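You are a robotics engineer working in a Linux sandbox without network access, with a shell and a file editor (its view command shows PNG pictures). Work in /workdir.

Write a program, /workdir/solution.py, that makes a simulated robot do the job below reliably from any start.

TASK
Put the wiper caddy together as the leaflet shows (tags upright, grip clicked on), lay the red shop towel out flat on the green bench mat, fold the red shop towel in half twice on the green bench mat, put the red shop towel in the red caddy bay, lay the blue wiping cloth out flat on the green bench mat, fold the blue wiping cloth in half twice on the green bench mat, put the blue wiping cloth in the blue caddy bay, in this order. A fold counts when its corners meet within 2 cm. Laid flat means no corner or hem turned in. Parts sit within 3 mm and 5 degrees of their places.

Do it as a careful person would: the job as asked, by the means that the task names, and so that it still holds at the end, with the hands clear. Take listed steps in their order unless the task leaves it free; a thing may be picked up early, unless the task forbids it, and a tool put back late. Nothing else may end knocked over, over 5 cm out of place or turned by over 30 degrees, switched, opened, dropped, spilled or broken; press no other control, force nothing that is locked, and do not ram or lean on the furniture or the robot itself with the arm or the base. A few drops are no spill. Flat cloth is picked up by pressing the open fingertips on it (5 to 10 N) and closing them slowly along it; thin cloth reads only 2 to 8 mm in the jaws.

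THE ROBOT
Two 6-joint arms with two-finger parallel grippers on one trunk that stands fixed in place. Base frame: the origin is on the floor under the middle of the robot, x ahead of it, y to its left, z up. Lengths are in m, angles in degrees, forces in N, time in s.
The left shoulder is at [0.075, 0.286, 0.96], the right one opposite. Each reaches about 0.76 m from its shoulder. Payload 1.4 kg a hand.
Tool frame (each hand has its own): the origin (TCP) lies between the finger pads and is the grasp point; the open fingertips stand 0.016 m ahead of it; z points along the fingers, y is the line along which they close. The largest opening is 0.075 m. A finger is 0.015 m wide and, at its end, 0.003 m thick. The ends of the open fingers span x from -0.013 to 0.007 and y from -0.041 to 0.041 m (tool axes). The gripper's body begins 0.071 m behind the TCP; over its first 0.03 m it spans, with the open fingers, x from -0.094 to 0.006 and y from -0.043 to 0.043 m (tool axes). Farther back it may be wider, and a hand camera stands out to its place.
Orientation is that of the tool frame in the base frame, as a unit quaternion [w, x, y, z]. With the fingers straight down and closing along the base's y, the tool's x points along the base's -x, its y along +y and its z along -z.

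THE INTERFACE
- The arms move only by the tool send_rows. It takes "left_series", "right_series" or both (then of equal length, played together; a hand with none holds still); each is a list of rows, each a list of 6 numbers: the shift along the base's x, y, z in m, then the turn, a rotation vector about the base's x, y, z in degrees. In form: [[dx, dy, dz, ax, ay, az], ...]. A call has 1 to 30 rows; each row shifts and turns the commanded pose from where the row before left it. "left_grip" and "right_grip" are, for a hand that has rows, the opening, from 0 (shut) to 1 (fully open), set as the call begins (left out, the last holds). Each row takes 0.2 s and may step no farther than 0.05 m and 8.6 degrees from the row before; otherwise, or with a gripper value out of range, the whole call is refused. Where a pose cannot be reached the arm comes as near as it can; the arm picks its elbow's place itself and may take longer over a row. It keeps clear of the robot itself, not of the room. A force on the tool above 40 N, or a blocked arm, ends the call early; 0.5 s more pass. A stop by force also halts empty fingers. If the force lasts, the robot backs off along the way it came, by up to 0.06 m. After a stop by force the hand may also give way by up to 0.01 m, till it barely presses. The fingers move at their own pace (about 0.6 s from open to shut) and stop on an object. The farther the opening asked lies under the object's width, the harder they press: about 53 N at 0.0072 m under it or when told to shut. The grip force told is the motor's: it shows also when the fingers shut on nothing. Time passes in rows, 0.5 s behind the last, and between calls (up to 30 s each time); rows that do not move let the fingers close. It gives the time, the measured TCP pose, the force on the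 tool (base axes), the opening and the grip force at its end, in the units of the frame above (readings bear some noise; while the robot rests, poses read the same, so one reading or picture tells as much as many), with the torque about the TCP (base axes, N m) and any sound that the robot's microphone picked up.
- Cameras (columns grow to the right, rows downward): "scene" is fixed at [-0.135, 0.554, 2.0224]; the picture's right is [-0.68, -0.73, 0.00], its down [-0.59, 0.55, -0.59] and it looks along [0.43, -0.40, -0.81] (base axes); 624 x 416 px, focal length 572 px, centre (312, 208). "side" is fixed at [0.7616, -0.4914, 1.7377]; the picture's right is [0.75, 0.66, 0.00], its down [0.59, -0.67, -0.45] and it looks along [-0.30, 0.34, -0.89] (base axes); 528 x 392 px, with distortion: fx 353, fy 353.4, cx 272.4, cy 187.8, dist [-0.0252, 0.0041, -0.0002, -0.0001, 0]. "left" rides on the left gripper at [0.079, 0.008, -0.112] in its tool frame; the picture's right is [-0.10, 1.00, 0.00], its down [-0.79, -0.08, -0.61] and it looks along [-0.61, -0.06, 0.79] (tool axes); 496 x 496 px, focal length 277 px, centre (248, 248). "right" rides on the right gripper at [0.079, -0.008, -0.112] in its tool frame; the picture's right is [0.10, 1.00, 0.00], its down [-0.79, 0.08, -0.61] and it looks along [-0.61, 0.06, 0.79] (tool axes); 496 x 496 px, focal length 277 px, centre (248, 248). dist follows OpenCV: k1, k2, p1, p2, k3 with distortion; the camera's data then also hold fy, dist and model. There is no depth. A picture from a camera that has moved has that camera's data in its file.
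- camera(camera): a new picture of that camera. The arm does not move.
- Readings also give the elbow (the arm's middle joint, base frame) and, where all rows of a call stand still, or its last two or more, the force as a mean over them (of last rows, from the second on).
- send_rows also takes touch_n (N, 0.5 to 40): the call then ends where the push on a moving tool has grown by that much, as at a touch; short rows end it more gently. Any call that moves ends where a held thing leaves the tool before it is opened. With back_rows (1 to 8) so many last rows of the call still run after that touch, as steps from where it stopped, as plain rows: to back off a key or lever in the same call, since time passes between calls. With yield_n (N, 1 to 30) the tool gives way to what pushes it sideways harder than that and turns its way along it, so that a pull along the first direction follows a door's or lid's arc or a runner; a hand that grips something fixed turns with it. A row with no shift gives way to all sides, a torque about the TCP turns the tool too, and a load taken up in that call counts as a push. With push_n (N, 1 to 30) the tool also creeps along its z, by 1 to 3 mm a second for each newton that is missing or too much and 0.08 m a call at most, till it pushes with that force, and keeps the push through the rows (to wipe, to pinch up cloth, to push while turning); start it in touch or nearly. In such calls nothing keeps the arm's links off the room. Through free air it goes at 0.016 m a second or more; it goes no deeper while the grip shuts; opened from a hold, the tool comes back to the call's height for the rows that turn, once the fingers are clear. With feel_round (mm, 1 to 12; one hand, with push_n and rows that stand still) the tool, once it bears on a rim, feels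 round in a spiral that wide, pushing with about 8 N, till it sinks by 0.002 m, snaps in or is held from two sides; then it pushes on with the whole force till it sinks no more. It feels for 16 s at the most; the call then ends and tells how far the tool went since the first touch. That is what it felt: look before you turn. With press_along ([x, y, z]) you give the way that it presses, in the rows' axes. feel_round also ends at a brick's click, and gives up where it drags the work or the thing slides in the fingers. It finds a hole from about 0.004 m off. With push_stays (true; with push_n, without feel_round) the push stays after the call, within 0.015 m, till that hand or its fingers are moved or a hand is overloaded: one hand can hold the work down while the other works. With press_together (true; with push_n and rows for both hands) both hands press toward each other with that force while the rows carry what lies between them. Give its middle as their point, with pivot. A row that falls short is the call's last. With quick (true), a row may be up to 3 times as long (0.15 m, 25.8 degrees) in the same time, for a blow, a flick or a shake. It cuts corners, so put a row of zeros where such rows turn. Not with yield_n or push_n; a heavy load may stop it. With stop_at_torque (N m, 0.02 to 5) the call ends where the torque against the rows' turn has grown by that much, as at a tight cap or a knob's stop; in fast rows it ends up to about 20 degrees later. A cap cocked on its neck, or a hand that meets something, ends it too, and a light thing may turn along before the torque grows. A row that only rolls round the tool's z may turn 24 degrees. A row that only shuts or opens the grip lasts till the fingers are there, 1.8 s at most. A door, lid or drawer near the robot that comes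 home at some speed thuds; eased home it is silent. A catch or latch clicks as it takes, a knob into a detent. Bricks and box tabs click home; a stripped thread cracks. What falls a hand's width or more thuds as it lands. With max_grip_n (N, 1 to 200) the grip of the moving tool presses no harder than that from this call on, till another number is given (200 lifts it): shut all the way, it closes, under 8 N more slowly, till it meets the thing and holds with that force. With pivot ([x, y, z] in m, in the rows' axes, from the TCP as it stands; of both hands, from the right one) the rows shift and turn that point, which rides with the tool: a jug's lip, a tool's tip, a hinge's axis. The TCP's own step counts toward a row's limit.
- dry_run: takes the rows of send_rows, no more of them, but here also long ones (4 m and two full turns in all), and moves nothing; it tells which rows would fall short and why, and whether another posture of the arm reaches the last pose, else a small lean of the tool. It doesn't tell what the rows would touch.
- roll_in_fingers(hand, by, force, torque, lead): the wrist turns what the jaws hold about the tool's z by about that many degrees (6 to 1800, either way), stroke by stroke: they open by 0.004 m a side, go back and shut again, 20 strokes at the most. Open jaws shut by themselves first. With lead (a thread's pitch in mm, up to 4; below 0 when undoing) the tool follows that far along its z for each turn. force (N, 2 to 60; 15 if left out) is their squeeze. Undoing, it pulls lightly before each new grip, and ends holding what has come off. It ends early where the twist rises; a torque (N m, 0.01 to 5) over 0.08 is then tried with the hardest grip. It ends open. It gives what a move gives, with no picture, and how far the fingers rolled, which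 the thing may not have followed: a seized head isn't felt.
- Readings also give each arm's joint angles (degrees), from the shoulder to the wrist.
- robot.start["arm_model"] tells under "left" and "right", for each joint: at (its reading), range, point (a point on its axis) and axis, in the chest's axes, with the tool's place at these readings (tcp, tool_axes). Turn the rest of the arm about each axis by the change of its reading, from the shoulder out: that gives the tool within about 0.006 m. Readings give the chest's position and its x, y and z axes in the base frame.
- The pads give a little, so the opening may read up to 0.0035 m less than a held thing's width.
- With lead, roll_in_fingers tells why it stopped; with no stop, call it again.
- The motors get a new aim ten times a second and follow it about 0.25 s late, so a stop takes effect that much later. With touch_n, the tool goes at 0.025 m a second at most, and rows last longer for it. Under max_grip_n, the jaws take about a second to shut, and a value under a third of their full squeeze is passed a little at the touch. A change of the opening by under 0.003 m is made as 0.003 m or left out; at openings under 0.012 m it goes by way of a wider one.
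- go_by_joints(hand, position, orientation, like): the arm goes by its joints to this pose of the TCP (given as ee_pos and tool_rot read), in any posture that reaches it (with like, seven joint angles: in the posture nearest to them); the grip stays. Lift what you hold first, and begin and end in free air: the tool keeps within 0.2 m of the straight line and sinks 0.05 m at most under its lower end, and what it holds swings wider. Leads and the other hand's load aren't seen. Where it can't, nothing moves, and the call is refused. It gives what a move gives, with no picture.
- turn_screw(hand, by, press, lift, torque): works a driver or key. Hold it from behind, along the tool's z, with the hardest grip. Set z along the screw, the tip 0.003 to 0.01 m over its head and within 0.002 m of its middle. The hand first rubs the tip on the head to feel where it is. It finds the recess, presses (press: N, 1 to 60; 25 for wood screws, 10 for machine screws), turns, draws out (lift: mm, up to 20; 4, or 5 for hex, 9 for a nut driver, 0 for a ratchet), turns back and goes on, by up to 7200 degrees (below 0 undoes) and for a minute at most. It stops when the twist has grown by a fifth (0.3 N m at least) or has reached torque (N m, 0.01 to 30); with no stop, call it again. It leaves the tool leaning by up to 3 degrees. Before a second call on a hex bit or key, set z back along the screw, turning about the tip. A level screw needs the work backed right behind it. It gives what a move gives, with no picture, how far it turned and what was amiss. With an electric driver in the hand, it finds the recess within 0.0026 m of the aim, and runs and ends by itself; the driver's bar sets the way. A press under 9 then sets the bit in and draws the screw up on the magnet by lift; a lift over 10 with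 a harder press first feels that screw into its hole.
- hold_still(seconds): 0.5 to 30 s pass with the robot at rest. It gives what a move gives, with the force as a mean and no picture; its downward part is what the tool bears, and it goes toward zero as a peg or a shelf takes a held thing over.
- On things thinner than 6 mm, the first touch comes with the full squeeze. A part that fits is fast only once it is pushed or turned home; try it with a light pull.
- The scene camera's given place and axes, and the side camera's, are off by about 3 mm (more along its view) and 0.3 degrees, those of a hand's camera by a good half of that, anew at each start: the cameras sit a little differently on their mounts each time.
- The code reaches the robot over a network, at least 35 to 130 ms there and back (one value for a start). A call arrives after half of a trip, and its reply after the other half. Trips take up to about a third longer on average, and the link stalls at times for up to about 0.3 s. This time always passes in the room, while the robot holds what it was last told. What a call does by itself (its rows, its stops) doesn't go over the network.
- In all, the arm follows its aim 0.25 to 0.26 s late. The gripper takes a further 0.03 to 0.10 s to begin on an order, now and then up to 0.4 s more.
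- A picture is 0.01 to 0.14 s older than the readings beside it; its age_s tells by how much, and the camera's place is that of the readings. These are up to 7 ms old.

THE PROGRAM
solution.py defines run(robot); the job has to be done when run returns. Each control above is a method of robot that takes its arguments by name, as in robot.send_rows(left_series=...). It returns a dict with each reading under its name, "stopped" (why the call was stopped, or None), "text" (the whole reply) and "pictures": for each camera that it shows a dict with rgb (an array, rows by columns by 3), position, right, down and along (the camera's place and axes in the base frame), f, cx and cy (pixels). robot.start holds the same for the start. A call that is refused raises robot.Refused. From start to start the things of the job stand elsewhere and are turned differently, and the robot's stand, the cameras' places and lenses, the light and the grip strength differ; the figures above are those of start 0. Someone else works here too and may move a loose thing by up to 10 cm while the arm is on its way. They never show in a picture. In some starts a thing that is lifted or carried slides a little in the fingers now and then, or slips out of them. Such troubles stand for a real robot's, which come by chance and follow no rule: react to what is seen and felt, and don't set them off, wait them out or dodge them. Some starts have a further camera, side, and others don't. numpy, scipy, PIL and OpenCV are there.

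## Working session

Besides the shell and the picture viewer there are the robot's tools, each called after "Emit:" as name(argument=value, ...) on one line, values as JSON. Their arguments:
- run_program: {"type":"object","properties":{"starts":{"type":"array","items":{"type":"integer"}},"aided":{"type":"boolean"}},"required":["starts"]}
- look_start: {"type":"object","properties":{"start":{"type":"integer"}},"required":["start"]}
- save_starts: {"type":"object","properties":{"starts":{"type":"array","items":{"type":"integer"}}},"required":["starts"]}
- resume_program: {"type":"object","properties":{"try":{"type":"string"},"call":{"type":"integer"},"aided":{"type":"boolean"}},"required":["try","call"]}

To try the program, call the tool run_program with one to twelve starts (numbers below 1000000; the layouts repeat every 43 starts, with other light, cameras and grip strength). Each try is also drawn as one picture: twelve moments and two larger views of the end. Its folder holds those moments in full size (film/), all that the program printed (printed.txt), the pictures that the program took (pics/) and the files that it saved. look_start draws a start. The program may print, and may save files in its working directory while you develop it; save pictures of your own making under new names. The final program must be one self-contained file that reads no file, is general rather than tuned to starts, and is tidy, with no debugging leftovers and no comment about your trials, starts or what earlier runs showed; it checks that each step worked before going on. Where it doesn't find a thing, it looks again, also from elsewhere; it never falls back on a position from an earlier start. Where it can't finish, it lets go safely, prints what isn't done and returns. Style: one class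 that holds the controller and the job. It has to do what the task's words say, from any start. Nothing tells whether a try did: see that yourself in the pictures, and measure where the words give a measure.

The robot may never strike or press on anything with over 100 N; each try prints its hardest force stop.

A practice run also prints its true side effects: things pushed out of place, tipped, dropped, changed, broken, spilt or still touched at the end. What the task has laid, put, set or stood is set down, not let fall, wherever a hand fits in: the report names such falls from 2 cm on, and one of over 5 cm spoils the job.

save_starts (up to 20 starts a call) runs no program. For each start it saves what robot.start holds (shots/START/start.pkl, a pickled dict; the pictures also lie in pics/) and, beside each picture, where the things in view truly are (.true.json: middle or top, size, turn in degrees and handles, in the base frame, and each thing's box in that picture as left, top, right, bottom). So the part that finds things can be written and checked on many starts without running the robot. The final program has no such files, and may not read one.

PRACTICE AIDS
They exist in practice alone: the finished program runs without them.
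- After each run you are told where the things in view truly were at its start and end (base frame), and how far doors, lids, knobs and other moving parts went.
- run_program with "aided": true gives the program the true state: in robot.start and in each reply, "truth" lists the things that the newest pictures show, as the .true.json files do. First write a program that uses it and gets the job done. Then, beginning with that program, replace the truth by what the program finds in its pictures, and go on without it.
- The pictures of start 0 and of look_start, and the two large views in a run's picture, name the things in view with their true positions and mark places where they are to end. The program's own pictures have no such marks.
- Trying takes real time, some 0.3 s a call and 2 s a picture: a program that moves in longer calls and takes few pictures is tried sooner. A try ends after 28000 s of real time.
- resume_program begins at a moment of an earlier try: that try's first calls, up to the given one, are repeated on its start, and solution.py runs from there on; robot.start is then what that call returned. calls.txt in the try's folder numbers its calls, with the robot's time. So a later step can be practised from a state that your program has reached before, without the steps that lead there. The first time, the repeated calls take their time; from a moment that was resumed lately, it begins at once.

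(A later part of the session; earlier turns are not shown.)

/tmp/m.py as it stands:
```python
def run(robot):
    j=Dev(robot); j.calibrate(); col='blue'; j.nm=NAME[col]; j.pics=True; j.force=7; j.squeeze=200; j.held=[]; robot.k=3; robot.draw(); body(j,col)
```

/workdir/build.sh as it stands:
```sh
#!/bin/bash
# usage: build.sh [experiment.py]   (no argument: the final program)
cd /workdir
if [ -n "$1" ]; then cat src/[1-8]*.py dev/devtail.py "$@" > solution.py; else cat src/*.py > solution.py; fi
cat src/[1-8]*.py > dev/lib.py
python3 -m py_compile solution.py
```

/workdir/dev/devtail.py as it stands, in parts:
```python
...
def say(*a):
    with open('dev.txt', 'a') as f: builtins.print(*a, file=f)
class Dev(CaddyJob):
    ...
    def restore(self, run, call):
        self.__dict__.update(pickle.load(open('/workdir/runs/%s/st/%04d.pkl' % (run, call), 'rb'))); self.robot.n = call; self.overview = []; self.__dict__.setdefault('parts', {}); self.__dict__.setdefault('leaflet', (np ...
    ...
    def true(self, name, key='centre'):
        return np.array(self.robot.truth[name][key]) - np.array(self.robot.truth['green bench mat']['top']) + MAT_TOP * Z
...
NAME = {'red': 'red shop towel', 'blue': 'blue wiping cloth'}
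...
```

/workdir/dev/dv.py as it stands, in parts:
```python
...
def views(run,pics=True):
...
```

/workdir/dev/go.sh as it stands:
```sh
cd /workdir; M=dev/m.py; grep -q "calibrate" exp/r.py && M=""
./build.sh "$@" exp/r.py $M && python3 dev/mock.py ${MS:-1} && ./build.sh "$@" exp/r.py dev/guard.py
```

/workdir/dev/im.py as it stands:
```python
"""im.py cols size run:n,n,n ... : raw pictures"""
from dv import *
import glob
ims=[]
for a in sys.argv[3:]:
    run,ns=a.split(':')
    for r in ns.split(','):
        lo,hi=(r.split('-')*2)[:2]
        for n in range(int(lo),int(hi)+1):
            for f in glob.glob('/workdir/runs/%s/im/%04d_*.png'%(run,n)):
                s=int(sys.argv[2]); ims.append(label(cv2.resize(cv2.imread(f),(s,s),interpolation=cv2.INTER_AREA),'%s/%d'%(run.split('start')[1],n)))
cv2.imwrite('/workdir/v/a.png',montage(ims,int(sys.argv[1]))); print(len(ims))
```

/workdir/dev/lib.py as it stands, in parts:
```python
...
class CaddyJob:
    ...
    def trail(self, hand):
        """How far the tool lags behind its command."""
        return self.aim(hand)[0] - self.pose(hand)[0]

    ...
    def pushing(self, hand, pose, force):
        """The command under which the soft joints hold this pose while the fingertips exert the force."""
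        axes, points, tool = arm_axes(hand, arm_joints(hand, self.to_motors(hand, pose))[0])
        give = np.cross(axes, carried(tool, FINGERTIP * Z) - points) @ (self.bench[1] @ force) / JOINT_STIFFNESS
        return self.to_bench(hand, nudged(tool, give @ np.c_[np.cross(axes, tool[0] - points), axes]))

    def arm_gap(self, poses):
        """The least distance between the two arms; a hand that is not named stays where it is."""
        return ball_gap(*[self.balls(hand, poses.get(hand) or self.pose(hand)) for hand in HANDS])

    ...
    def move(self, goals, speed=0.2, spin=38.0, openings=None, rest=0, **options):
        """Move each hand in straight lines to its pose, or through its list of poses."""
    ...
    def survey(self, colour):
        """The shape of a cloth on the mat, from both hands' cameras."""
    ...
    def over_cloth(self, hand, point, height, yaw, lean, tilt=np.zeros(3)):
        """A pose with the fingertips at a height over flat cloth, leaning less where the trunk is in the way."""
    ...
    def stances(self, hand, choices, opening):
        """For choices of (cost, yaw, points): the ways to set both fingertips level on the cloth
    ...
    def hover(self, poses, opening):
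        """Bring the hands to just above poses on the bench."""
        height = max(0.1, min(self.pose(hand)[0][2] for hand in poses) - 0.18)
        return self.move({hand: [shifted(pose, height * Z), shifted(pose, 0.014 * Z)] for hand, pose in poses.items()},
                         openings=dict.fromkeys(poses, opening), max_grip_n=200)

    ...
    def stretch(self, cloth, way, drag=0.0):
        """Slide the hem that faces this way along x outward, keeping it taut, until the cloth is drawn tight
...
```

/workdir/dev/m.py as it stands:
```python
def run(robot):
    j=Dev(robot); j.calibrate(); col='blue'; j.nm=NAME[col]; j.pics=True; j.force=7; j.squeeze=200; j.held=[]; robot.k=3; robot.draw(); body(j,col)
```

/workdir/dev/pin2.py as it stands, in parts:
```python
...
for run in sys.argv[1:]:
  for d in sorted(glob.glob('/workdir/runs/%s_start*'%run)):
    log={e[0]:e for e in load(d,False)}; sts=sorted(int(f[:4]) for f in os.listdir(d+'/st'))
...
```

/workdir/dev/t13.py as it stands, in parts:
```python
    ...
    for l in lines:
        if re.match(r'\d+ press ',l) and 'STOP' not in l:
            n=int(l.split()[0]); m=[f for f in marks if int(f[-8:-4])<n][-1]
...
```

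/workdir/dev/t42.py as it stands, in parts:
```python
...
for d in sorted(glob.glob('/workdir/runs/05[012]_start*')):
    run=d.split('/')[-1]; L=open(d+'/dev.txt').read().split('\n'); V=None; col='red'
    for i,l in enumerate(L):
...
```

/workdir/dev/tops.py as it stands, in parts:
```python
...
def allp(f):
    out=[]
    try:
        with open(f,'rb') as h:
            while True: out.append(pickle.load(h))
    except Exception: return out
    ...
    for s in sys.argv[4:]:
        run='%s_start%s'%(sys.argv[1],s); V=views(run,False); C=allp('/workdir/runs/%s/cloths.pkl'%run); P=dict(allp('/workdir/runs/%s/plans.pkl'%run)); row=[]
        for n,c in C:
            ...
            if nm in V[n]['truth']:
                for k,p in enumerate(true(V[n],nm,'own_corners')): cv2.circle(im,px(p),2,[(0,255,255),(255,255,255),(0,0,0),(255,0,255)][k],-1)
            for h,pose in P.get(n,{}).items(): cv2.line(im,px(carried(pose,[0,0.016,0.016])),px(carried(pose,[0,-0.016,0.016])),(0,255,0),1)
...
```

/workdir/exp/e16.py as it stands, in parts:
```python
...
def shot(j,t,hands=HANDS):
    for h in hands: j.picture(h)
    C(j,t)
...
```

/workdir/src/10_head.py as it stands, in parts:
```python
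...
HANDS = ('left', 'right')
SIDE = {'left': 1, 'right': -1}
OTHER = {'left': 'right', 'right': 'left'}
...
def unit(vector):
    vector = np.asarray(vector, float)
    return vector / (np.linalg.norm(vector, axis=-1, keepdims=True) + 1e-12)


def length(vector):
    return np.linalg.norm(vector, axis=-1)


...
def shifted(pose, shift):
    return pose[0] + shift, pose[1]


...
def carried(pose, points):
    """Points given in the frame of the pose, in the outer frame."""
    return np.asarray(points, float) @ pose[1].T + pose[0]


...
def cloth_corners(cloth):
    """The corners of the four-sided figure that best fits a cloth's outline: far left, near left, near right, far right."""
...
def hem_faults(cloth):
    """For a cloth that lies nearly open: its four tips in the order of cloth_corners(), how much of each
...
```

View /workdir/v/a.png

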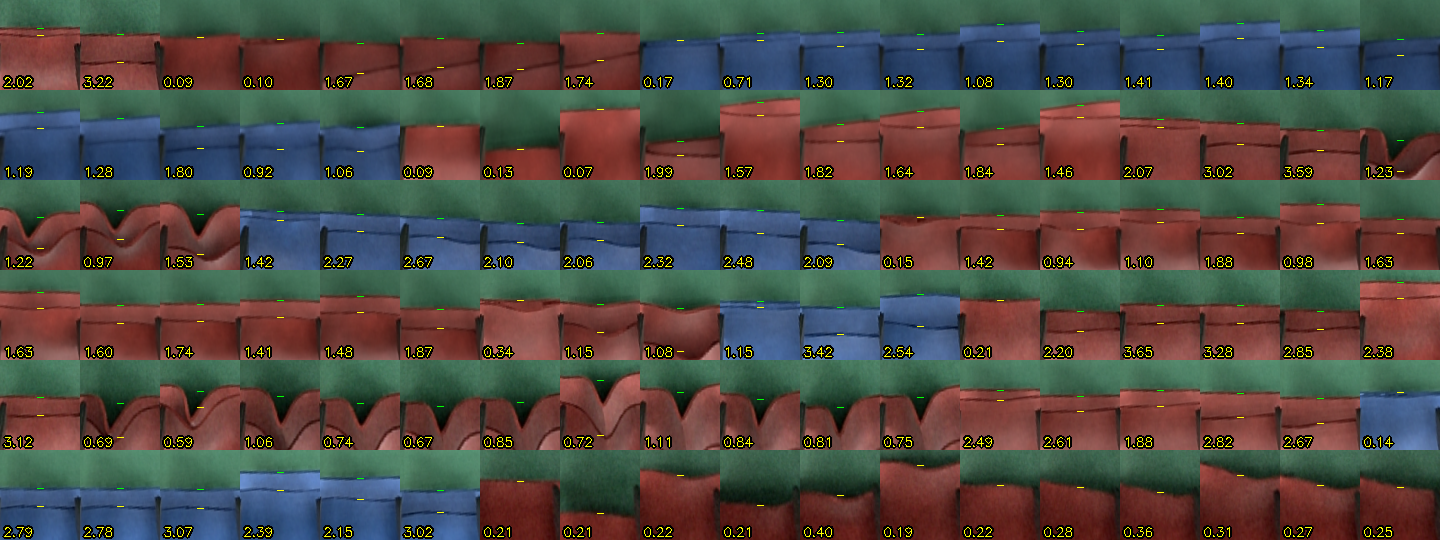

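```bash
cd /workdir/dev; cat > t43.py <<'E'
from tops import *
import glob
for d in sorted(glob.glob('/workdir/runs/%s_start*'%sys.argv[1])):
    run=d.split('/')[-1]
    try: C=dict(allp(d+'/cloths.pkl'))
    except Exception: continue
    V=views(run,False); acts={}; last=''
    for l in open(d+'/dev.txt'):
        if l.startswith('ACT'): last=''.join(l.split()[1:3]).replace('lay','L')
        if l.startswith('TOP'): acts[int(l.split()[1])]=last
    o=[]
    for n,c in C.items():
        if c['area']<0.062 or NAME[c['colour']] not in V[n]['truth']: continue
        K=cloth_corners(c); T=true(V[n],NAME[c['colour']],'own_corners'); s=''
        for k in range(4):
            dg=unit(K[k]-K.mean(0)); t=T[length(T[:,:2]-K[k]).argmin()]; miss=K[k]@dg-(c['outline']@dg).max(); ins=(K[k]-t[:2])@dg
            if ins-miss>0.003 or t[2]>0.009: s+=' %s%d/%dz%d'%(['FL','NL','NR','FR'][k],miss*1000,(ins-miss)*1000,t[2]*1000)
        o.append('%d%s%s'%(n,acts[n],s))
    print(run[-3:],' | '.join(o))
E
python3 t43.py 050
```

```text
196 244L-1 FL15/7z3 NL3/-1z11 | 269S-1 FL6/-6z11 NL4/-4z11 NR3/-3z10 | 279S0 NL4/-4z13 NR3/-4z10 | 289S0 FL3/-9z10 NL4/-4z10 NR3/-4z10 | 306L-1 FL2/-2z9 NR0/-3z12 | 315S1 NL3/-3z9 NR5/-3z14 | 488L1 NL6/-4z10 NR10/-3z13 FR0/23z7 | 498S-1 NL3/-4z9 NR3/-4z12 FR4/8z3 | 508S1 NL2/-4z9 NR2/-3z12 FR8/8z3 | 521L-1 NR-1/0z10 FR10/8z3 | 531S1 NR6/-3z12 FR4/13z7 | 541S0 NL7/-4z14 NR6/-3z9 FR8/12z3 | 551S0 NL7/-4z14 NR5/-3z9 FR10/13z3 | 566L1 NL8/-4z13 NR5/-4z9 FR5/10z3 | 576S-1 NL5/-3z9 NR4/-3z9 FR10/8z3 | 585S1 NL5/-4z9 NR4/-3z9 FR8/10z3 | 597L-1 NL8/-4z10 FR10/4z3 | 606S1 NL7/-4z9 FR5/5z3 | 616S0 NL5/-4z10 NR6/-2z11 FR7/6z3 | 626S0 NL4/-4z10 NR3/-3z10 FR5/6z3
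197 240L1 FL2/7z3 NR5/-5z14 | 262S1 NR5/-5z13 | 269S-1 NL11/5z3 NR2/-4z12 | 285L1 NR5/-5z13 | 295S-1 NR6/-4z12 | 305S0 NR4/-4z12 | 315S0 NR1/-4z12 | 328L-1 NL3/17z3 | 337S1 NR10/-5z18 | 346S-1 NR5/-5z16 | 510L1 FL-6/19z5 | 520S-1 FL4/5z3 | 530S1 FL7/7z3 | 543L-1 | 552S1 | 646L-1 FL5/0z10 NL4/-2z11 | 655S1 NL7/-3z14
198 266S-1 NL4/-3z10 | 276S0 NL3/-3z12 | 401S1 NL16/7z3 | 411S0 NL13/10z3 | 431L1 NL14/9z3 | 441S-1 NL21/12z3 FR15/0z10 | 450S0 NL20/13z3 FR16/0z10 | 460S0 NL18/14z3 FR16/0z10 | 470L-1 NL20/11z3 FR15/0z10 | 490L1 NL16/9z3 | 500S-1 NL16/14z4 FR15/1z12 | 513L-1 NL11/7z3 FR12/0z11 | 522S1 FR8/0z9 | 531S-1 NL11/3z3 FR7/0z9 | 540S0 FR8/0z9 | 565S-1 FR7/0z10
199 236S1 FL-1/0z12 NL8/-4z10 NR4/3z7 | 247L1 NL8/-3z11 | 255S-1 FL-2/3z8 NL4/-2z14 | 263S0 NL3/-2z10 | 271S0 NL4/-2z11 | 285L-1 FL8/5z17 NR0/0z12 | 292S1 FL5/3z15 NR7/-4z13 | 453L-1 | 460S1
200 291S1 FL6/18z3 NL16/8z3 | 299S0 FL11/14z3 | 320S-1 FL14/7z3 NL7/3z3 | 328S0 FL13/5z3 | 336S0 FL13/5z3 | 349L-1 FL10/5z3 NL-7/9z3 FR3/0z15 | 357S1 FL8/4z3 FR10/0z10 | 365S0 FL7/6z3 FR2/0z10 | 383L1 FL-2/10z8 | 391S-1 FR-1/0z9 | 399S0 FR-2/0z9 | 412L-1 FR1/0z11 | 419S1 FL8/6z3 NR6/-4z9 FR0/0z10 | 427S0 FL7/6z3 NR6/-4z9 FR0/0z10 | 440L1 FL5/18z11 | 448S-1 FL4/3z3 | 455S1 FL-2/20z3 | 463S0 FL11/9z3 | 476L-1 FR2/0z12 | 483S1 FL9/5z3 FR0/-1z9 | 491S-1 FL9/5z3 FR0/-1z9 | 506L1 | 514S-1 FR-1/0z10 | 522S1 FL9/4z3 | 535L-1 FR1/0z9 | 542S1 FL9/4z3 FR0/0z10 | 550S-1 FL10/3z3 FR-1/0z10 | 558S0 FL8/3z3 FR-1/0z10 | 571L1 FL0/6z7 | 579S-1 | 623L-1 FL1/2z14 NL0/2z14 | 631S1 FL1/1z11 NL5/3z14 | 639S0 FL-3/0z10 NL5/3z14
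201 302S1 FL25/21z12 NL16/21z3 FR0/3z3 | 326S-1 FL20/15z10 | 334S0 FL22/18z11 | 348L-1 FL17/11z7 | 356S1 FL17/9z3 | 364S-1 FL9/7z3 | 381L1 FL12/16z6 NR10/-7z15 | 389S-1 FL14/6z3 NR9/-4z15 | 397S0 FL12/7z3 NR9/-4z15 | 405S0 FL11/8z3 NR7/-5z13 | 426S1 FL-1/12z7 NR5/-5z14 | 434S0 FL3/10z5 NR5/-5z14 | 442S0 FL3/12z4 NR5/-5z14 | 457L1 FL11/16z7 NR6/-6z14 | 465S-1 FL17/9z3 NR1/-4z13 | 474S1 FL15/12z3 NR4/-5z13 | 484S0 FL12/11z3 NR6/-6z13 | 497L-1 | 505S1 FL8/11z3 NR5/-5z14 | 513S0 FL10/11z3 NR4/-5z14 | 520S0 FL8/13z3 NR5/-5z14 | 534L-1 NR0/-3z13 | 541S1 FL8/9z3 NR5/-5z14 | 549S0 FL10/11z3 NR5/-4z14 | 557S0 FL12/10z3 NR5/-5z14 | 574L1 FL6/21z6 NR5/-6z14 | 582S-1 FL19/9z3 NR-4/-4z11 | 593S1 FL18/14z3 NR4/-6z13 | 602S0 FL17/15z3 NR5/-6z12 | 616L-1 FL8/7z3 NL-8/6z3 NR6/23z4 FR0/0z15 | 626S1 FL0/12z6 NR20/23z3 FR-1/0z10 | 641L1 FL4/20z10 | 649S-1 FL15/8z3 | 659S0 FL13/7z3 | 667S0 FL12/8z3 | 685L-1 FL16/7z3 NR0/11z3 FR0/0z11
202 283L1 | 293S-1 FL3/-2z9 | 303S1 FL0/-1z9 | 442S1 | 449S0 | 463L1 | 471S-1 NR12/6z3 | 479S0 NR11/7z3 | 497L-1 NR8/10z3 | 504S1 | 596S1 NR10/-1z13 | 604S-1 NR8/-3z13
203 246S1 FL5/1z13 NL7/6z3 | 253S0 FL3/2z13 NL1/13z3 | 268L1 FL0/0z13 | 278S-1 FL2/3z15 | 443S1 FL10/7z3 NR10/-5z20 FR3/19z4 | 451S-1 FL7/1z13 NR4/-4z13 FR3/17z3 | 459S0 FL5/2z13 NR5/-3z13 FR5/19z3 | 478L1 FL8/13z3 NR6/-5z11 FR3/12z4 | 486S-1 FL11/-1z9 NR7/-4z14 | 494S0 FL9/-1z9 NR5/-5z11 | 514S1 FL7/2z9 NR8/-5z16 FR0/5z3 | 524S-1 FL2/4z13 NR4/-4z10 FR1/4z3 | 532S0 NR4/-3z10 FR1/5z3 | 547L1 FL4/8z5 NR6/-5z10 FR5/14z4 | 555S-1 FL2/0z12 NR3/-3z9 FR7/4z3 | 564S1 NR3/-4z9 FR0/12z3 | 574S0 NR3/-4z9 FR1/12z3 | 587L-1 FL6/2z15 NL-1/0z11 | 594S1 FL1/0z15 NL6/-3z9 FR2/6z3 | 602S0 NL5/-3z9 FR0/6z3 | 617L1 FL8/6z12 | 627S-1 FL6/5z17 | 634S0 FL6/6z17 | 647L-1 FL9/7z18 NL0/0z9 | 654S1 FL5/6z18 NL7/-3z11 | 661S-1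 FL6/6z18 NL3/-1z9 | 669S0 FL3/5z18 | 684L1 FL2/2z14 NL7/-4z9
215 
219 258S1 | 266S-1 NR6/-7z10 | 457S1 FL-3/-3z11 NL4/-4z10 | 465S-1 FL-3/-2z11 | 473S0 FL1/0z12 | 502S0 FL-1/0z15 | 516L-1 | 523S1
223 306S1 | 313S0 NL-10/3z3 | 320S0 NL-6/0z9 | 340S-1 | 347S1 | 355S0 | 377S1 FL2/0z10 | 384S-1 FL2/0z10 | 397L1 NR5/-4z11 | 404S-1 FL3/-1z10 | 411S0 FL2/-1z10 | 556S1 NR20/11z3 FR3/15z3 | 563S0 FL3/-1z10 NR29/21z9 FR-1/19z3
226 241L1 FL16/34z8 FR-5/10z3 | 271S-1 FL13/15z3 FR-19/3z3 | 298L1 FL6/20z3 NR6/-4z11 | 306S-1 FL7/10z3 | 314S0 FL7/9z3 | 327L-1 FL5/6z3 | 335S1 FL8/10z3 | 342S0 FL10/11z3 | 363S-1 FL6/10z3 | 371S1 | 385L-1 | 392S1 | 481S-1 FR1/1z12 | 489S1 | 496S0 FR-2/1z10 | 509L-1 FR2/1z13 | 516S1 FR0/0z10 | 585S1 FL11/10z3 FR0/0z10 | 593S0 FL13/10z3 | 614S1 FL12/11z3 FR-1/0z10 | 622S-1 FL13/8z3 FR0/0z10 | 635L-1 FL11/8z3 FR2/0z12 | 642S1 FL5/8z3 FR1/0z9 | 656L1 FL0/9z3 FR-9/12z3
```

```bash
cd /workdir/dev; cat > t44.py <<'E'
from tops import *
import glob,re
R={}
for d in sorted(glob.glob('/workdir/runs/%s_start*'%sys.argv[1])):
    run=d.split('/')[-1]
    try: C=dict(allp(d+'/cloths.pkl')); P=dict(allp(d+'/plans.pkl'))
    except Exception: continue
    V=views(run,False); ns=sorted(C); n=None; act=None
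    def state(n,t):
        c=C[n]
        if c['area']<0.055: return 'x'
        K=cloth_corners(c); k=length(K-t[:2]).argmin(); dg=unit(K[k]-K.mean(0)); return '%d/z%d'%(((c['outline']@dg).max()-t[:2]@dg)*1000,t[2]*1000)
    for l in open(d+'/dev.txt'):
        if l.startswith('TOP'): n=int(l.split()[1]); act=None
        if l.startswith('ACT'): act=''.join(l.split()[1:3]).replace('lay','L')
        if act in('L1','L-1','S1','S-1') and re.match(r'\d+ press',l) and C[n]['area']>0.055 and n!=ns[-1] and len(P.get(n,{}))==2:
            nm=NAME[C[n]['colour']]; n2=ns[ns.index(n)+1]; T=true(V[n],nm,'own_corners'); T2=true(V[n2],nm,'own_corners')
            for h in HANDS:
                m=re.search(r'\| %s (\[.*?\]).*? op ([\d.]+)'%h[0],l); p=np.array(eval(m.group(1)))/1000; w=float(m.group(2))/2000+0.0015
                tips=carried((p,P[n][h][1]),[[0,w,0.016],[0,-w,0.016]])[:,:2]; k=length(T[:,:2]-tips.mean(0)).argmin(); K=cloth_corners(C[n]); q=length(K-T[k,:2]).argmin()
                a,b=unit(K[q-1]-K[q]),unit(K[(q+1)%4]-K[q])
                if abs(a[0])<abs(b[0]): a,b=b,a
                tip=tips[(tips@(a+b)).argmin()]-T[k,:2]
                R.setdefault((act,h),[]).append('%d,%d:%s>%s'%(tip@a*1000,tip@b*1000,state(n,T[k]),state(n2,T2[k])))
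            act=None
for k in sorted(R): print(k,'  '.join(R[k]))
E
python3 t44.py 050
```

```text
('L-1', 'left') 8,22:-4/z12>-1/z11  10,19:-4/z10>-2/z8  10,17:-4/z9>-2/z0  9,18:-4/z9>-4/z10  15,4:1/z3>6/z3  8,15:-3/z3>17/z3  8,15:-2/z3>0/z3  9,18:-2/z14>-2/z11  -10,10:14/z3>11/z3  -8,15:14/z4>7/z3  10,17:-2/z11>-2/z6  -15,-5:33/z5>x  -8,-10:28/z8>27/z4  5,16:0/z4>9/z3  9,15:-3/z3>-2/z3  11,23:-3/z3>-3/z3  10,15:-3/z3>-1/z3  11,14:-2/z3>-1/z3  12,16:-3/z4>-1/z3  10,15:-3/z5>-3/z3  11,17:-2/z5>-1/z3  13,15:-4/z5>6/z3  12,18:-3/z6>-3/z5  11,14:-2/z3>-2/z4  11,15:-3/z3>-2/z3  11,15:-2/z5>0/z11  11,13:-3/z8>0/z9  9,13:-4/z4>-4/z3  10,16:-3/z3>-2/z3  14,14:-5/z3>1/z3  13,13:-3/z3>-2/z3  14,13:-4/z3>0/z3  14,15:-5/z8>-2/z3  10,14:-3/z3>-3/z3  11,13:-2/z3>-2/z3  10,15:-3/z3>-2/z3
('L-1', 'right') 12,16:-5/z10>-4/z7  12,14:-4/z10>-3/z12  10,15:-3/z12>0/z10  11,14:-3/z9>-3/z8  14,21:-5/z14>-2/z5  10,13:-4/z12>-3/z4  6,12:-2/z3>-2/z3  9,8:-3/z4>-2/z8  8,12:-3/z3>-2/z4  11,21:-3/z4>-3/z4  7,16:0/z5>0/z12  14,19:-3/z4>x  11,20:-3/z3>-3/z3  10,18:-4/z3>-2/z3  13,15:-4/z3>0/z3  10,13:-4/z6>-3/z4  10,14:-3/z5>-3/z3  11,15:-4/z5>-3/z3  13,16:-5/z13>-3/z6  15,13:-6/z13>-3/z8  13,15:-5/z14>-3/z13  12,14:-6/z12>23/z4  13,14:-4/z3>11/z3  -2,11:7/z3>10/z3  11,15:-5/z11>-3/z3  10,15:-4/z9>-4/z3  10,15:-3/z6>-2/z3  11,17:-3/z3>-3/z3  6,12:-3/z3>-4/z10  18,12:-2/z4>-3/z6  15,11:-3/z5>-3/z3  12,14:-3/z8>-2/z3  10,18:-2/z4>-3/z3  10,13:-3/z5>-3/z3  13,10:-3/z3>-3/z3  12,14:-3/z3>-3/z3
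('L1', 'left') 5,3:7/z3>9/z3  9,15:-2/z5>-1/z3  12,14:-3/z3>-2/z8  15,15:-4/z4>-3/z4  11,15:-2/z3>7/z3  8,16:0/z8>-2/z3  0,10:7/z3>19/z5  13,7:0/z7>0/z3  14,13:-3/z3>-8/z3  11,16:-4/z3>0/z3  11,17:-4/z3>-4/z3  3,13:0/z12>2/z8  -5,-5:21/z3>40/z3  1,0:14/z3>11/z3  -4,14:6/z3>10/z8  -4,16:6/z3>18/z11  0,16:5/z3>2/z3  0,18:3/z3>6/z7  -15,1:21/z12>25/z13  -1,9:7/z3>16/z6  -3,6:12/z4>16/z7  -2,6:10/z3>21/z6  -4,5:12/z6>20/z10  9,15:-1/z6>-1/z8  15,12:-4/z3>-5/z3  5,12:2/z13>0/z13  7,10:2/z13>13/z3  11,12:-2/z6>8/z5  13,9:0/z7>6/z12  1,12:5/z18>2/z14  12,13:0/z12>0/z13  10,16:-2/z3>-3/z7  6,17:0/z10>-3/z3  8,15:-1/z10>x  -10,-9:28/z6>x  -10,6:13/z3>20/z3  0,6:11/z3>7/z7  0,10:8/z3>9/z3
('L1', 'right') 10,17:-4/z3>-8/z3  -28,12:26/z11>23/z7  -3,5:13/z3>10/z3  -1,9:6/z3>7/z3  -4,35:-4/z3>2/z7  10,18:-4/z3>-3/z4  11,16:-3/z3>-7/z0  11,19:-4/z3>-3/z3  1,26:-1/z3>-2/z6  5,24:0/z10>1/z8  11,12:0/z9>-1/z8  15,18:-4/z3>-4/z3  4,20:-2/z3>0/z3  11,16:-4/z3>-4/z5  6,14:0/z10>-1/z3  6,16:0/z10>0/z3  11,18:-1/z9>-1/z4  5,16:0/z10>-1/z4  0,15:3/z3>17/z3  13,17:-4/z3>0/z6  8,17:-1/z7>0/z6  8,17:-2/z6>-4/z4  7,20:0/z10>0/z7  16,13:-3/z4>-4/z4  6,18:-3/z4>-4/z8  11,15:-4/z3>-3/z3  -21,12:19/z3>12/z4  -1,17:5/z3>14/z4  -4,17:6/z3>-3/z5  2,17:2/z3>-2/z3  9,13:-3/z3>-5/z5  12,14:-3/z3>3/z3  13,16:-5/z3>-5/z3  -17,11:19/z3>x  7,17:11/z5>x  -1,20:1/z3>-1/z3  11,16:-4/z3>-4/z3  4,17:0/z9>12/z3
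('S-1', 'left') 16,3:-3/z11>-4/z11  14,9:-4/z10>-4/z9  14,9:-4/z13>-3/z9  19,-1:-2/z3>5/z3  0,-12:-1/z3>-1/z3  18,-1:-2/z3>-4/z3  13,4:-3/z3>-2/z3  11,4:-4/z18>x  10,6:-4/z13>-3/z10  -4,3:9/z3>12/z3  -1,3:9/z3>14/z4  5,8:-1/z3>3/z3  12,3:0/z3>-2/z3  9,11:-3/z11>-2/z14  1,-13:17/z3>28/z8  10,4:-1/z3>3/z3  12,5:-3/z3>-3/z3  12,7:-3/z3>-3/z3  13,7:-3/z3>-3/z3  12,6:-4/z3>-3/z3  7,8:-3/z3>-3/z3  12,7:-2/z3>-3/z3  13,6:-5/z3>-4/z3  12,4:-1/z3>-2/z0  13,6:-3/z3>-3/z4  12,5:-4/z5>-3/z5  16,5:-3/z5>-3/z3  16,3:-4/z6>-3/z5  13,9:-4/z4>-3/z4  14,8:-2/z3>-2/z3  6,10:-3/z5>-2/z4  10,4:-2/z3>-3/z3  14,7:-6/z4>-4/z3  14,6:-5/z3>-4/z3  10,8:-3/z6>-4/z3  13,5:-5/z4>-3/z4  12,5:-3/z7>-4/z7  13,4:-3/z11>-1/z9  8,5:-3/z3>-3/z3  8,9:-4/z10>-3/z4  10,4:-2/z3>-3/z4  16,6:-4/z3>-3/z3  13,7:-3/z3>-4/z3  14,4:-3/z3>-3/z3  18,4:-4/z3>-4/z3  19,6:-7/z13>-3/z7  14,6:-3/z3>-2/z3  15,6:-3/z3>-3/z3
('S-1', 'right') 12,8:-4/z9>-3/z10  13,6:-3/z13>-4/z12  14,7:-4/z9>-3/z9  8,12:-5/z13>-4/z12  13,9:-5/z13>-4/z12  12,9:-5/z18>-5/z16  10,6:-3/z3>-2/z3  10,11:-3/z6>x  11,6:-4/z8>-3/z3  9,7:-3/z3>-3/z3  12,3:-3/z3>-3/z4  7,10:-4/z3>-3/z4  10,6:-4/z4>-4/z4  2,8:2/z7>0/z3  11,11:-3/z3>-3/z3  13,11:-4/z3>-4/z3  15,7:-4/z3>-3/z3  16,10:-5/z7>-3/z6  11,13:-4/z6>-3/z6  13,9:-3/z6>-3/z5  6,15:-3/z5>-3/z4  13,10:-4/z3>-4/z3  15,4:-3/z4>-4/z6  10,11:-4/z3>-1/z3  18,6:-7/z15>-4/z15  19,7:-6/z14>-4/z13  18,4:-6/z14>-4/z11  15,5:-4/z3>-4/z3  12,4:-4/z3>-3/z3  13,7:-3/z3>6/z3  7,6:-1/z13>-3/z13  12,7:-3/z3>-3/z3  16,6:-5/z20>-4/z13  14,6:-5/z11>-4/z14  12,9:-5/z16>-4/z10  13,6:-5/z10>-3/z9  12,7:-4/z7>-3/z6  9,11:-4/z8>-2/z6  8,18:-3/z4>-7/z10  14,8:-2/z3>-3/z3  15,4:-3/z3>-4/z3  10,6:-2/z3>-3/z3  9,7:-3/z3>-4/z3  14,5:-4/z11>-3/z4  12,7:-4/z11>-2/z6  8,10:-2/z6>-3/z5  10,8:-3/z7>-2/z5  11,9:-3/z6>-3/z3
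('S1', 'left') 11,6:-2/z9>-3/z7  10,11:-4/z3>-2/z6  12,9:-4/z5>-4/z3  7,11:-2/z6>-3/z5  9,9:-2/z4>-2/z4  3,8:-1/z3>0/z3  6,9:0/z7>-1/z6  -2,14:5/z3>7/z3  10,5:-2/z3>-3/z3  4,6:0/z10>-2/z8  11,8:-5/z3>-1/z3  11,6:-2/z3>-3/z3  8,1:4/z12>0/z12  -1,8:5/z17>3/z15  11,7:-1/z5>-3/z3  3,-7:12/z3>18/z3  7,-1:5/z3>4/z3  5,10:-2/z3>6/z3  3,3:3/z3>20/z3  5,8:0/z3>5/z3  0,11:0/z3>4/z3  10,2:0/z3>4/z3  2,8:2/z14>1/z11  -5,4:11/z7>9/z3  3,8:1/z3>12/z7  4,-4:9/z3>12/z3  16,3:-2/z3>11/z3  15,4:-1/z3>9/z3  3,-5:9/z3>14/z3  1,2:7/z3>12/z6  7,13:-2/z9>-1/z9  16,6:-4/z3>-5/z3  9,9:-4/z3>-3/z3  1,7:1/z18>0/z7  8,3:2/z13>1/z13  8,5:-2/z7>7/z3  7,3:2/z15>2/z9  5,6:0/z12>-1/z4  3,6:2/z15>0/z15  2,-1:7/z18>6/z18  10,7:-3/z3>-2/z4  8,5:-2/z18>-3/z11  12,5:-3/z4>-3/z3  6,9:-5/z3>-1/z3  3,10:1/z15>0/z10  1,10:3/z21>0/z8  0,5:6/z3>10/z3  -2,-4:10/z3>1/z3  4,9:0/z3>-3/z3  7,12:-1/z3>-1/z3  9,5:-1/z3>-2/z3  7,-8:9/z3>10/z3  8,-6:10/z3>11/z3  -4,11:8/z3>8/z3
('S1', 'right') 10,11:-4/z3>-4/z3  -4,6:8/z3>8/z3  -6,7:8/z3>13/z7  9,-1:8/z3>10/z3  -1,10:4/z3>5/z3  13,9:-5/z3>-3/z3  10,9:-4/z3>-3/z3  9,11:-3/z3>-3/z3  9,11:-3/z3>-5/z3  10,6:-2/z3>-4/z3  9,7:0/z12>0/z3  6,5:0/z11>0/z9  14,5:-4/z3>-4/z3  9,7:-3/z3>-3/z3  9,8:-3/z3>-3/z3  1,9:1/z14>-3/z3  5,9:0/z15>0/z10  4,10:0/z11>0/z10  9,8:-1/z7>-1/z6  2,8:0/z12>-1/z9  1,15:0/z10>-2/z7  8,7:0/z9>0/z10  7,12:-3/z3>-3/z3  11,9:-4/z3>-4/z3  9,7:-2/z6>-2/z6  6,8:-1/z8>-3/z6  7,6:-1/z7>-3/z6  8,8:-1/z7>-3/z6  10,12:-4/z3>-1/z3  5,7:0/z15>0/z10  6,11:-3/z5>-3/z5  9,6:-1/z7>-3/z3  9,7:-3/z4>-3/z3  10,10:-2/z5>-1/z6  11,8:-3/z3>-4/z3  -17,4:17/z3>19/z4  7,10:-3/z3>5/z3  -4,11:4/z3>12/z3  5,10:-2/z3>6/z3  10,8:-4/z3>-1/z3  9,7:-4/z3>-4/z3  12,11:-5/z3>-3/z3  9,10:-3/z3>-3/z3  12,10:-6/z3>-3/z3  8,5:-4/z3>-4/z3  -21,5:16/z3>15/z3  7,11:-3/z3>-4/z3  6,11:-4/z3>-3/z3  10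,9:-3/z3>-3/z3  -2,14:1/z12>-4/z4  4,9:1/z13>0/z10  3,8:0/z12>0/z10  2,8:1/z12>0/z10  3,10:0/z12>0/z9
```

```bash
cd /workdir/dev; python3 t43.py 046 | cut -c1-420; cat ../exp/batch046.py; tail -25 ../runs/050_start196/solution.py
```

```text
102 99S1 NL13/14z3 | 125S-1 FR0/0z10 | 295S-1 NL10/5z3 | 304S1
103 71L1 FL1/28z3 | 81S-1 FL2/4z3 | 106S1 | 114S-1 | 129L1 | 139S-1 FR5/0z9
104 172S-1 FL10/18z21 NL7/-3z9 NR5/-4z12 | 182S1 FL1/3z20 NL5/-4z10 NR5/-3z11 | 204S1 FL1/0z20 NL4/-4z13 NR8/-4z12 | 315S1 | 325S-1 NL5/7z0 NR4/-3z9
105 119S1 FL2/-3z13 | 131S-1 FL0/-2z14 | 154S-1 | 163S1 FL11/11z3 | 176L-1 | 184S1 | 191S-1 | 223S1 | 236L-1 FL3/5z3 | 245S1 FL1/5z3 | 255S-1 FL4/6z3 | 280S-1 | 289S1
107 138S1 | 274L1 FL0/5z8 FR4/21z3 | 299S1 FL6/5z18 | 306S-1 FL4/6z18 | 327S-1 FL-1/-1z10 | 334S1
111 113S-1 FR-2/0z14 | 120S1 FL3/0z9 | 142S1 FL3/-2z9 | 262S-1 FL8/3z16 NL10/-2z11 FR1/-6z9 | 269S1 FL-1/1z9 NL10/-1z12 | 282L-1 FL0/0z10 NL4/5z13 | 291S1 FL0/0z9 NL10/0z12 | 298S-1 FL-1/0z9 NL20/-2z13 | 321S-1 NL9/1z16 | 329S1 NL9/1z16 FR23/6z3 | 342L-1 NL6/-3z11 FR7/0z10 | 351S1 NL8/-2z14 | 361S-1 NL9/-3z16
114 150S-1 NR8/-4z13 | 160S1 NR7/-4z13 | 237L-1 NR3/-3z13 FR3/16z3 | 244S1 FL0/16z3 NL7/-6z14 NR7/-5z13 FR0/25z3 | 252S-1 FL4/6z4 NR2/-4z12 FR6/17z3 | 281S-1 FL-3/1z10 | 289S1 FR16/10z0 | 313S1 NR4/-3z11
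t86 122S1 FR2/-3z9 | 130S-1 NR4/-4z11 FR1/-3z9 | 145L1 NR7/-5z12 FR2/-2z11 | 155S-1 NR3/-3z11 | 291S-1 FL3/0z14 NR5/-4z13 FR0/2z14 | 303fold1 FL0/0z12 NR6/-4z13 FR3/3z16 | 325S1 FL1/-1z10 NR-1/-1z13 FR1/1z15 | 335S-1 FL4/-2z10 NR-1/-3z13 FR0/1z15 | 350L1 NR5/-6z14 FR0/-4z9
t87 97S-1 FL14/9z9 | 110L-1 FL16/-1z13 | 120S1 | 128S-1 | 141L-1 FL2/0z11 NL4/6z8 | 148S1 | 155S-1 | 266L-1 NR13/3z3 FR5/1z15 | 279S1 FL7/10z3 FR1/-1z9 | 289S-1 FL9/8z3 FR-1/-1z9 | 312S-1 FL-1/5z6 | 319S1 FL2/12z5 | 340S1 FL25/6z3 FR1/4z3 | 348S-1
t88 98S-1 FL13/31z3 NL11/0z12 | 124S1 FL18/27z3 NL11/0z15 NR1/-4z10 | 134S-1 FL16/25z3 NL10/-2z13 | 173S1 | 183S-1 NL5/-2z14 | 208S-1 FL2/0z11 NL8/-3z14 | 217S1 NL8/-2z14 | 347S1 NL-10/-3z10 NR12/-3z15 | 355S-1 NR10/-3z11
t89 216L-1 FL0/2z15 NL23/25z18 | 226S1 NL19/25z17 | 236S-1 NL17/14z24 | 261S-1 NL-5/-4z11 | 270S1 NL-5/-4z11 | 293S1 FR12/8z3 | 302S-1 FR12/5z3 | 317L1 NL10/-7z20 FR0/9z3 | 327S-1 NL3/-4z10
t94 85L-1 NL0/-3z12 | 94S1 NL6/-4z10 | 104S-1 NL4/-4z10 | 222S1 NL7/-3z10 | 232S-1
class Late(Exception): pass
def run(robot):
    j=Dev(robot); j.calibrate(); j.mark('cal'); mock='mock' in os.getcwd()
    s=int(os.getcwd().split('start')[-1]); j.random=np.random.default_rng(s)
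    j.taut=(0.0,0.006)[s//2%2]; j.slack=0.015; say('VAR',j.taut)
    survey=j.survey
    def timed(c):
        r=survey(c)
        if j.reading['time']>620 and not j.pics and not lies_flat(r): raise Late
        return r
    Dev.survey=lambda self,c: timed(c)
    try:
        for col in ('red','blue')[::1-2*(s%2)]:
            j.nm=NAME[col]; say('ACT',col); j.put_away(col)
    except (Late,RuntimeError) as e:
        say('END',repr(e))
        if mock:
            cloth=survey(col); j.stretch(cloth,1); j.stretch(cloth,-1); j.fold_once(cloth); j.fold_again(cloth); j.stow(cloth); j.lies_in_bay(col); Dev.survey=lambda self,c: survey(c); j.fetch_back(col)
    for n in PART_SIZE:
        try: j.assemble(n); say('DONE',n,j.reading['time']); j.report(n)
        except RuntimeError as e:
            say('ERR',e); j.mark('err'); j.withdraw(); break
    j.mark('assembled')
    try:
        for col in ('red','blue')[mock:]:
            j.nm=NAME[col]; say('ACT',col); j.put_away(col); say('DONE',col,j.reading['time'])
    except (Late,RuntimeError) as e:
        say('END',repr(e))
    if mock:
        cloth=survey(col); j.stretch(cloth,1); j.pull_apart(cloth); j.fold_once(cloth); j.fold_again(cloth); j.stow(cloth); j.lies_in_bay(col); Dev.survey=lambda self,c: survey(c); j.fetch_back(col)
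        for n in ('grip','divider'):
            P=shifted(resting(n,turn(Z,130)@turn(X,PART_ROLLS[n][0])),np.array([0.1,-0.05,0.002])); j.parts[n]=P; j.slide_clear(n)
            h=j.take_fallen('right',n); j.reading['right_opening']=0.03; j.set_on_mat(n,h,PART_ROLLS[n][0])
            o=CaddyJob.opening; Dev.opening=lambda self,h: 0.06 if h=='left' else PART_SIZE[n][1]
            h=j.hand_over(n); n=='grip' or j.take_anew(n,h); Dev.opening=o; j.parts={}
    j.withdraw()

_run = run
def run(robot):
    try: _run(robot)
    except Exception:
        say('CRASH', traceback.format_exc())
        if 'mock' in os.getcwd(): raise
```

```bash
cd /workdir; cat > exp/r.py <<'E'
def tease(j,cloth,k,first=0.02,drag=0.012,force=2.0,n=4):
    tips=hem_faults(cloth)[0]; out=unit(cloth_corners(cloth)[k]-cloth['middle']); o=cloth['outline']
    tip=o[o@out>(o@out).max()-0.004].mean(0); hand=HANDS[k//2]; oth=OTHER[hand]
    a,b=j.stances(hand,[(abs(yaw)/150,yaw,[tip-first*out,tip-(first+drag)*out]) for yaw in range(-120,121,20)],0.0)[0][1]
    way=unit(b[0]-a[0]); s=SIDE[hand]
    j.move({oth:j.over_cloth(oth,tip+[0.02*np.sign(-tip[0]),-0.11*s],0.035,90*s,35)})
    j.hover({hand:shifted(a,-0.012*way)},0.0); j.shot('hover',[oth]); trail=j.trail(hand); say('PINCH tip',tip,j.arm_gap({}))
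    for i in range(n):
        j.move({hand:[shifted(a,trail),shifted(j.pushing(hand,a,-force*Z),trail),shifted(j.pushing(hand,b,force*(0.9*way-Z)),trail+0.004*way)]},speed=0.05)
        j.shot('drag',[oth]); say('PINCH at',j.tips(hand))
        j.move({hand:[shifted(b,0.022*Z),shifted(a,0.022*Z-0.016*way),shifted(a,0.014*Z-0.012*way)]},speed=0.1)
        j.shot('off',[oth])
def body(j,col):
    cloth=j.survey(col); tease(j,cloth,1); cloth=j.survey(col); j.stretch(cloth,-1); cloth=j.survey(col)
def run(robot):
    j=Dev(robot); j.restore('046_start102',99); j.pics=True; j.nm=NAME['red']; j.back=0.012; j.w2=0.026
    body(j,'red')
E
grep "TOP 99" runs/046_start102/dev.txt; bash dev/go.sh
```

```text
TOP 99 red 0.0641 0.85 [[0, 10, 0, 1], [27, 32, 22, 11], [13, 14, 4, 8]] t=175
ok sim 74 real 27
```

Emit:
resume_program(try="046_start102", call=99, aided=true)

```text
start 102: the program ran to its end; ended at 216 s after 33 calls; force stops 0; side effects: none; picture: runs/053_start102/film.png
truly, at the start (base frame, m): divider middle [0.347, -0.5, 0.788], turned -6.0 degrees; red tag middle [0.522, -0.461, 0.781], turned -8.0 degrees; blue tag middle [0.747, -0.422, 0.781], turned -24.0 degrees; carry grip middle [0.632, -0.074, 0.753], turned -98.0 degrees; red shop towel middle [0.388, 0.307, 0.761], its own corners [[0.415, 0.32, 0.741], [0.474, 0.269, 0.751], [0.316, 0.315, 0.741], [0.346, 0.376, 0.742]], 25% lying open; red caddy bay top [0.368, -0.305, 0.744], turned -90.0 degrees; blue wiping cloth middle [0.578, 0.328, 0.762], its own corners [[0.511, 0.318, 0.741], [0.573, 0.254, 0.744], [0.602, 0.239, 0.741], [0.564, 0.438, 0.741]], 21% lying open; blue caddy bay top [0.562, -0.305, 0.744], turned -90.0 degrees; divider stand middle [0.347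, -0.5, 0.753], turned -6.0 degrees; wiper caddy middle [0.465, -0.301, 0.765], turned -90.0 degrees; first tag stand middle [0.522, -0.461, 0.753], turned -8.0 degrees
truly, at the end (base frame, m): divider middle [0.347, -0.5, 0.788], turned -6.0 degrees; red tag middle [0.522, -0.461, 0.781], turned -8.0 degrees; blue tag middle [0.747, -0.422, 0.781], turned -24.0 degrees; carry grip middle [0.632, -0.074, 0.753], turned -98.0 degrees; red shop towel middle [0.386, 0.033, 0.744], its own corners [[0.269, 0.146, 0.743], [0.511, 0.179, 0.741], [0.526, -0.089, 0.743], [0.264, -0.122, 0.744]], 95% lying open; green bench mat top [0.425, 0.0, 0.742], turned -90.0 degrees; red caddy bay top [0.368, -0.305, 0.744], turned -90.0 degrees; blue wiping cloth middle [0.578, 0.328, 0.762], its own corners [[0.511, 0.318, 0.741], [0.573, 0.254, 0.744], [0.602, 0.239, 0.741], [0.564, 0.438, 0.741]], 21% lying open; blue caddy bay top [0.562, -0.305, 0.744], turned -90.0 degrees; wiper caddy middle [0.465, -0.301, 0.765], turned -90.0 degrees
```

```bash
cd /workdir; d=$(ls -d runs/* | tail -1); echo $d; grep -E "PINCH|HANG|TOP|CRASH|STOP" $d/dev.txt | grep -v edges | cut -c1-120; cd dev; python3 im.py 5 320 $(basename $d):103-190
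```

```text
runs/053_start102
TOP 102 red 0.0641 0.85 [[0, 11, 0, 1], [28, 31, 22, 11], [13, 14, 5, 9]] t=178
HANG top [[-140, 118, 3], [91, 179, 1], [98, -89, 3], [-154, -112, 3]] [230. 239. 253. 268. 315. 380.]
HANG hover [[-140, 118, 3], [91, 179, 1], [98, -89, 3], [-154, -112, 3]] [230. 239. 253. 268. 315. 380.]
PINCH tip [-0.1471  0.1295] 0.018459165751238446
HANG drag [[-139, 117, 2], [90, 179, 1], [98, -89, 3], [-154, -112, 3]] [229. 237. 253. 268. 314. 380.]
PINCH at [-0.1281  0.114   0.005 ]
HANG off [[-137, 117, 3], [90, 179, 1], [98, -89, 3], [-154, -112, 3]] [230. 235. 253. 268. 313. 380.]
HANG drag [[-129, 110, 2], [90, 179, 1], [98, -89, 3], [-154, -112, 3]] [223. 230. 253. 268. 302. 380.]
PINCH at [-0.1268  0.114   0.005 ]
HANG off [[-133, 113, 7], [90, 179, 1], [98, -89, 3], [-154, -112, 3]] [226. 233. 253. 268. 307. 380.]
HANG drag [[-130, 109, 3], [90, 179, 1], [98, -89, 3], [-154, -112, 3]] [222. 231. 253. 268. 302. 380.]
PINCH at [-0.1298  0.1165  0.0047]
HANG off [[-131, 109, 4], [90, 179, 1], [98, -89, 3], [-154, -112, 3]] [222. 232. 253. 268. 303. 380.]
HANG drag [[-130, 105, 3], [90, 179, 1], [98, -89, 3], [-154, -112, 3]] [218. 232. 253. 268. 299. 380.]
PINCH at [-0.1292  0.1166  0.0048]
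HANG off [[-132, 109, 4], [90, 179, 1], [98, -89, 3], [-154, -112, 3]] [222. 233. 253. 268. 303. 380.]
TOP 124 red 0.0625 0.83 [[0, 25, 0, 1], [54, 28, 21, 12], [15, 15, 5, 9]] t=204
HANG top [[-132, 109, 4], [90, 179, 1], [98, -89, 3], [-154, -112, 3]] [222. 233. 253. 268. 303. 380.]
TOP 132 red 0.0717 0.95 [[1, 4, 0, 1], [22, 2, 11, 9], [10, 11, 3, 7]] t=216
HANG top [[-156, 146, 3], [86, 179, 1], [101, -89, 3], [-161, -122, 4]] [244. 264. 268. 268. 348. 389.]
13
```

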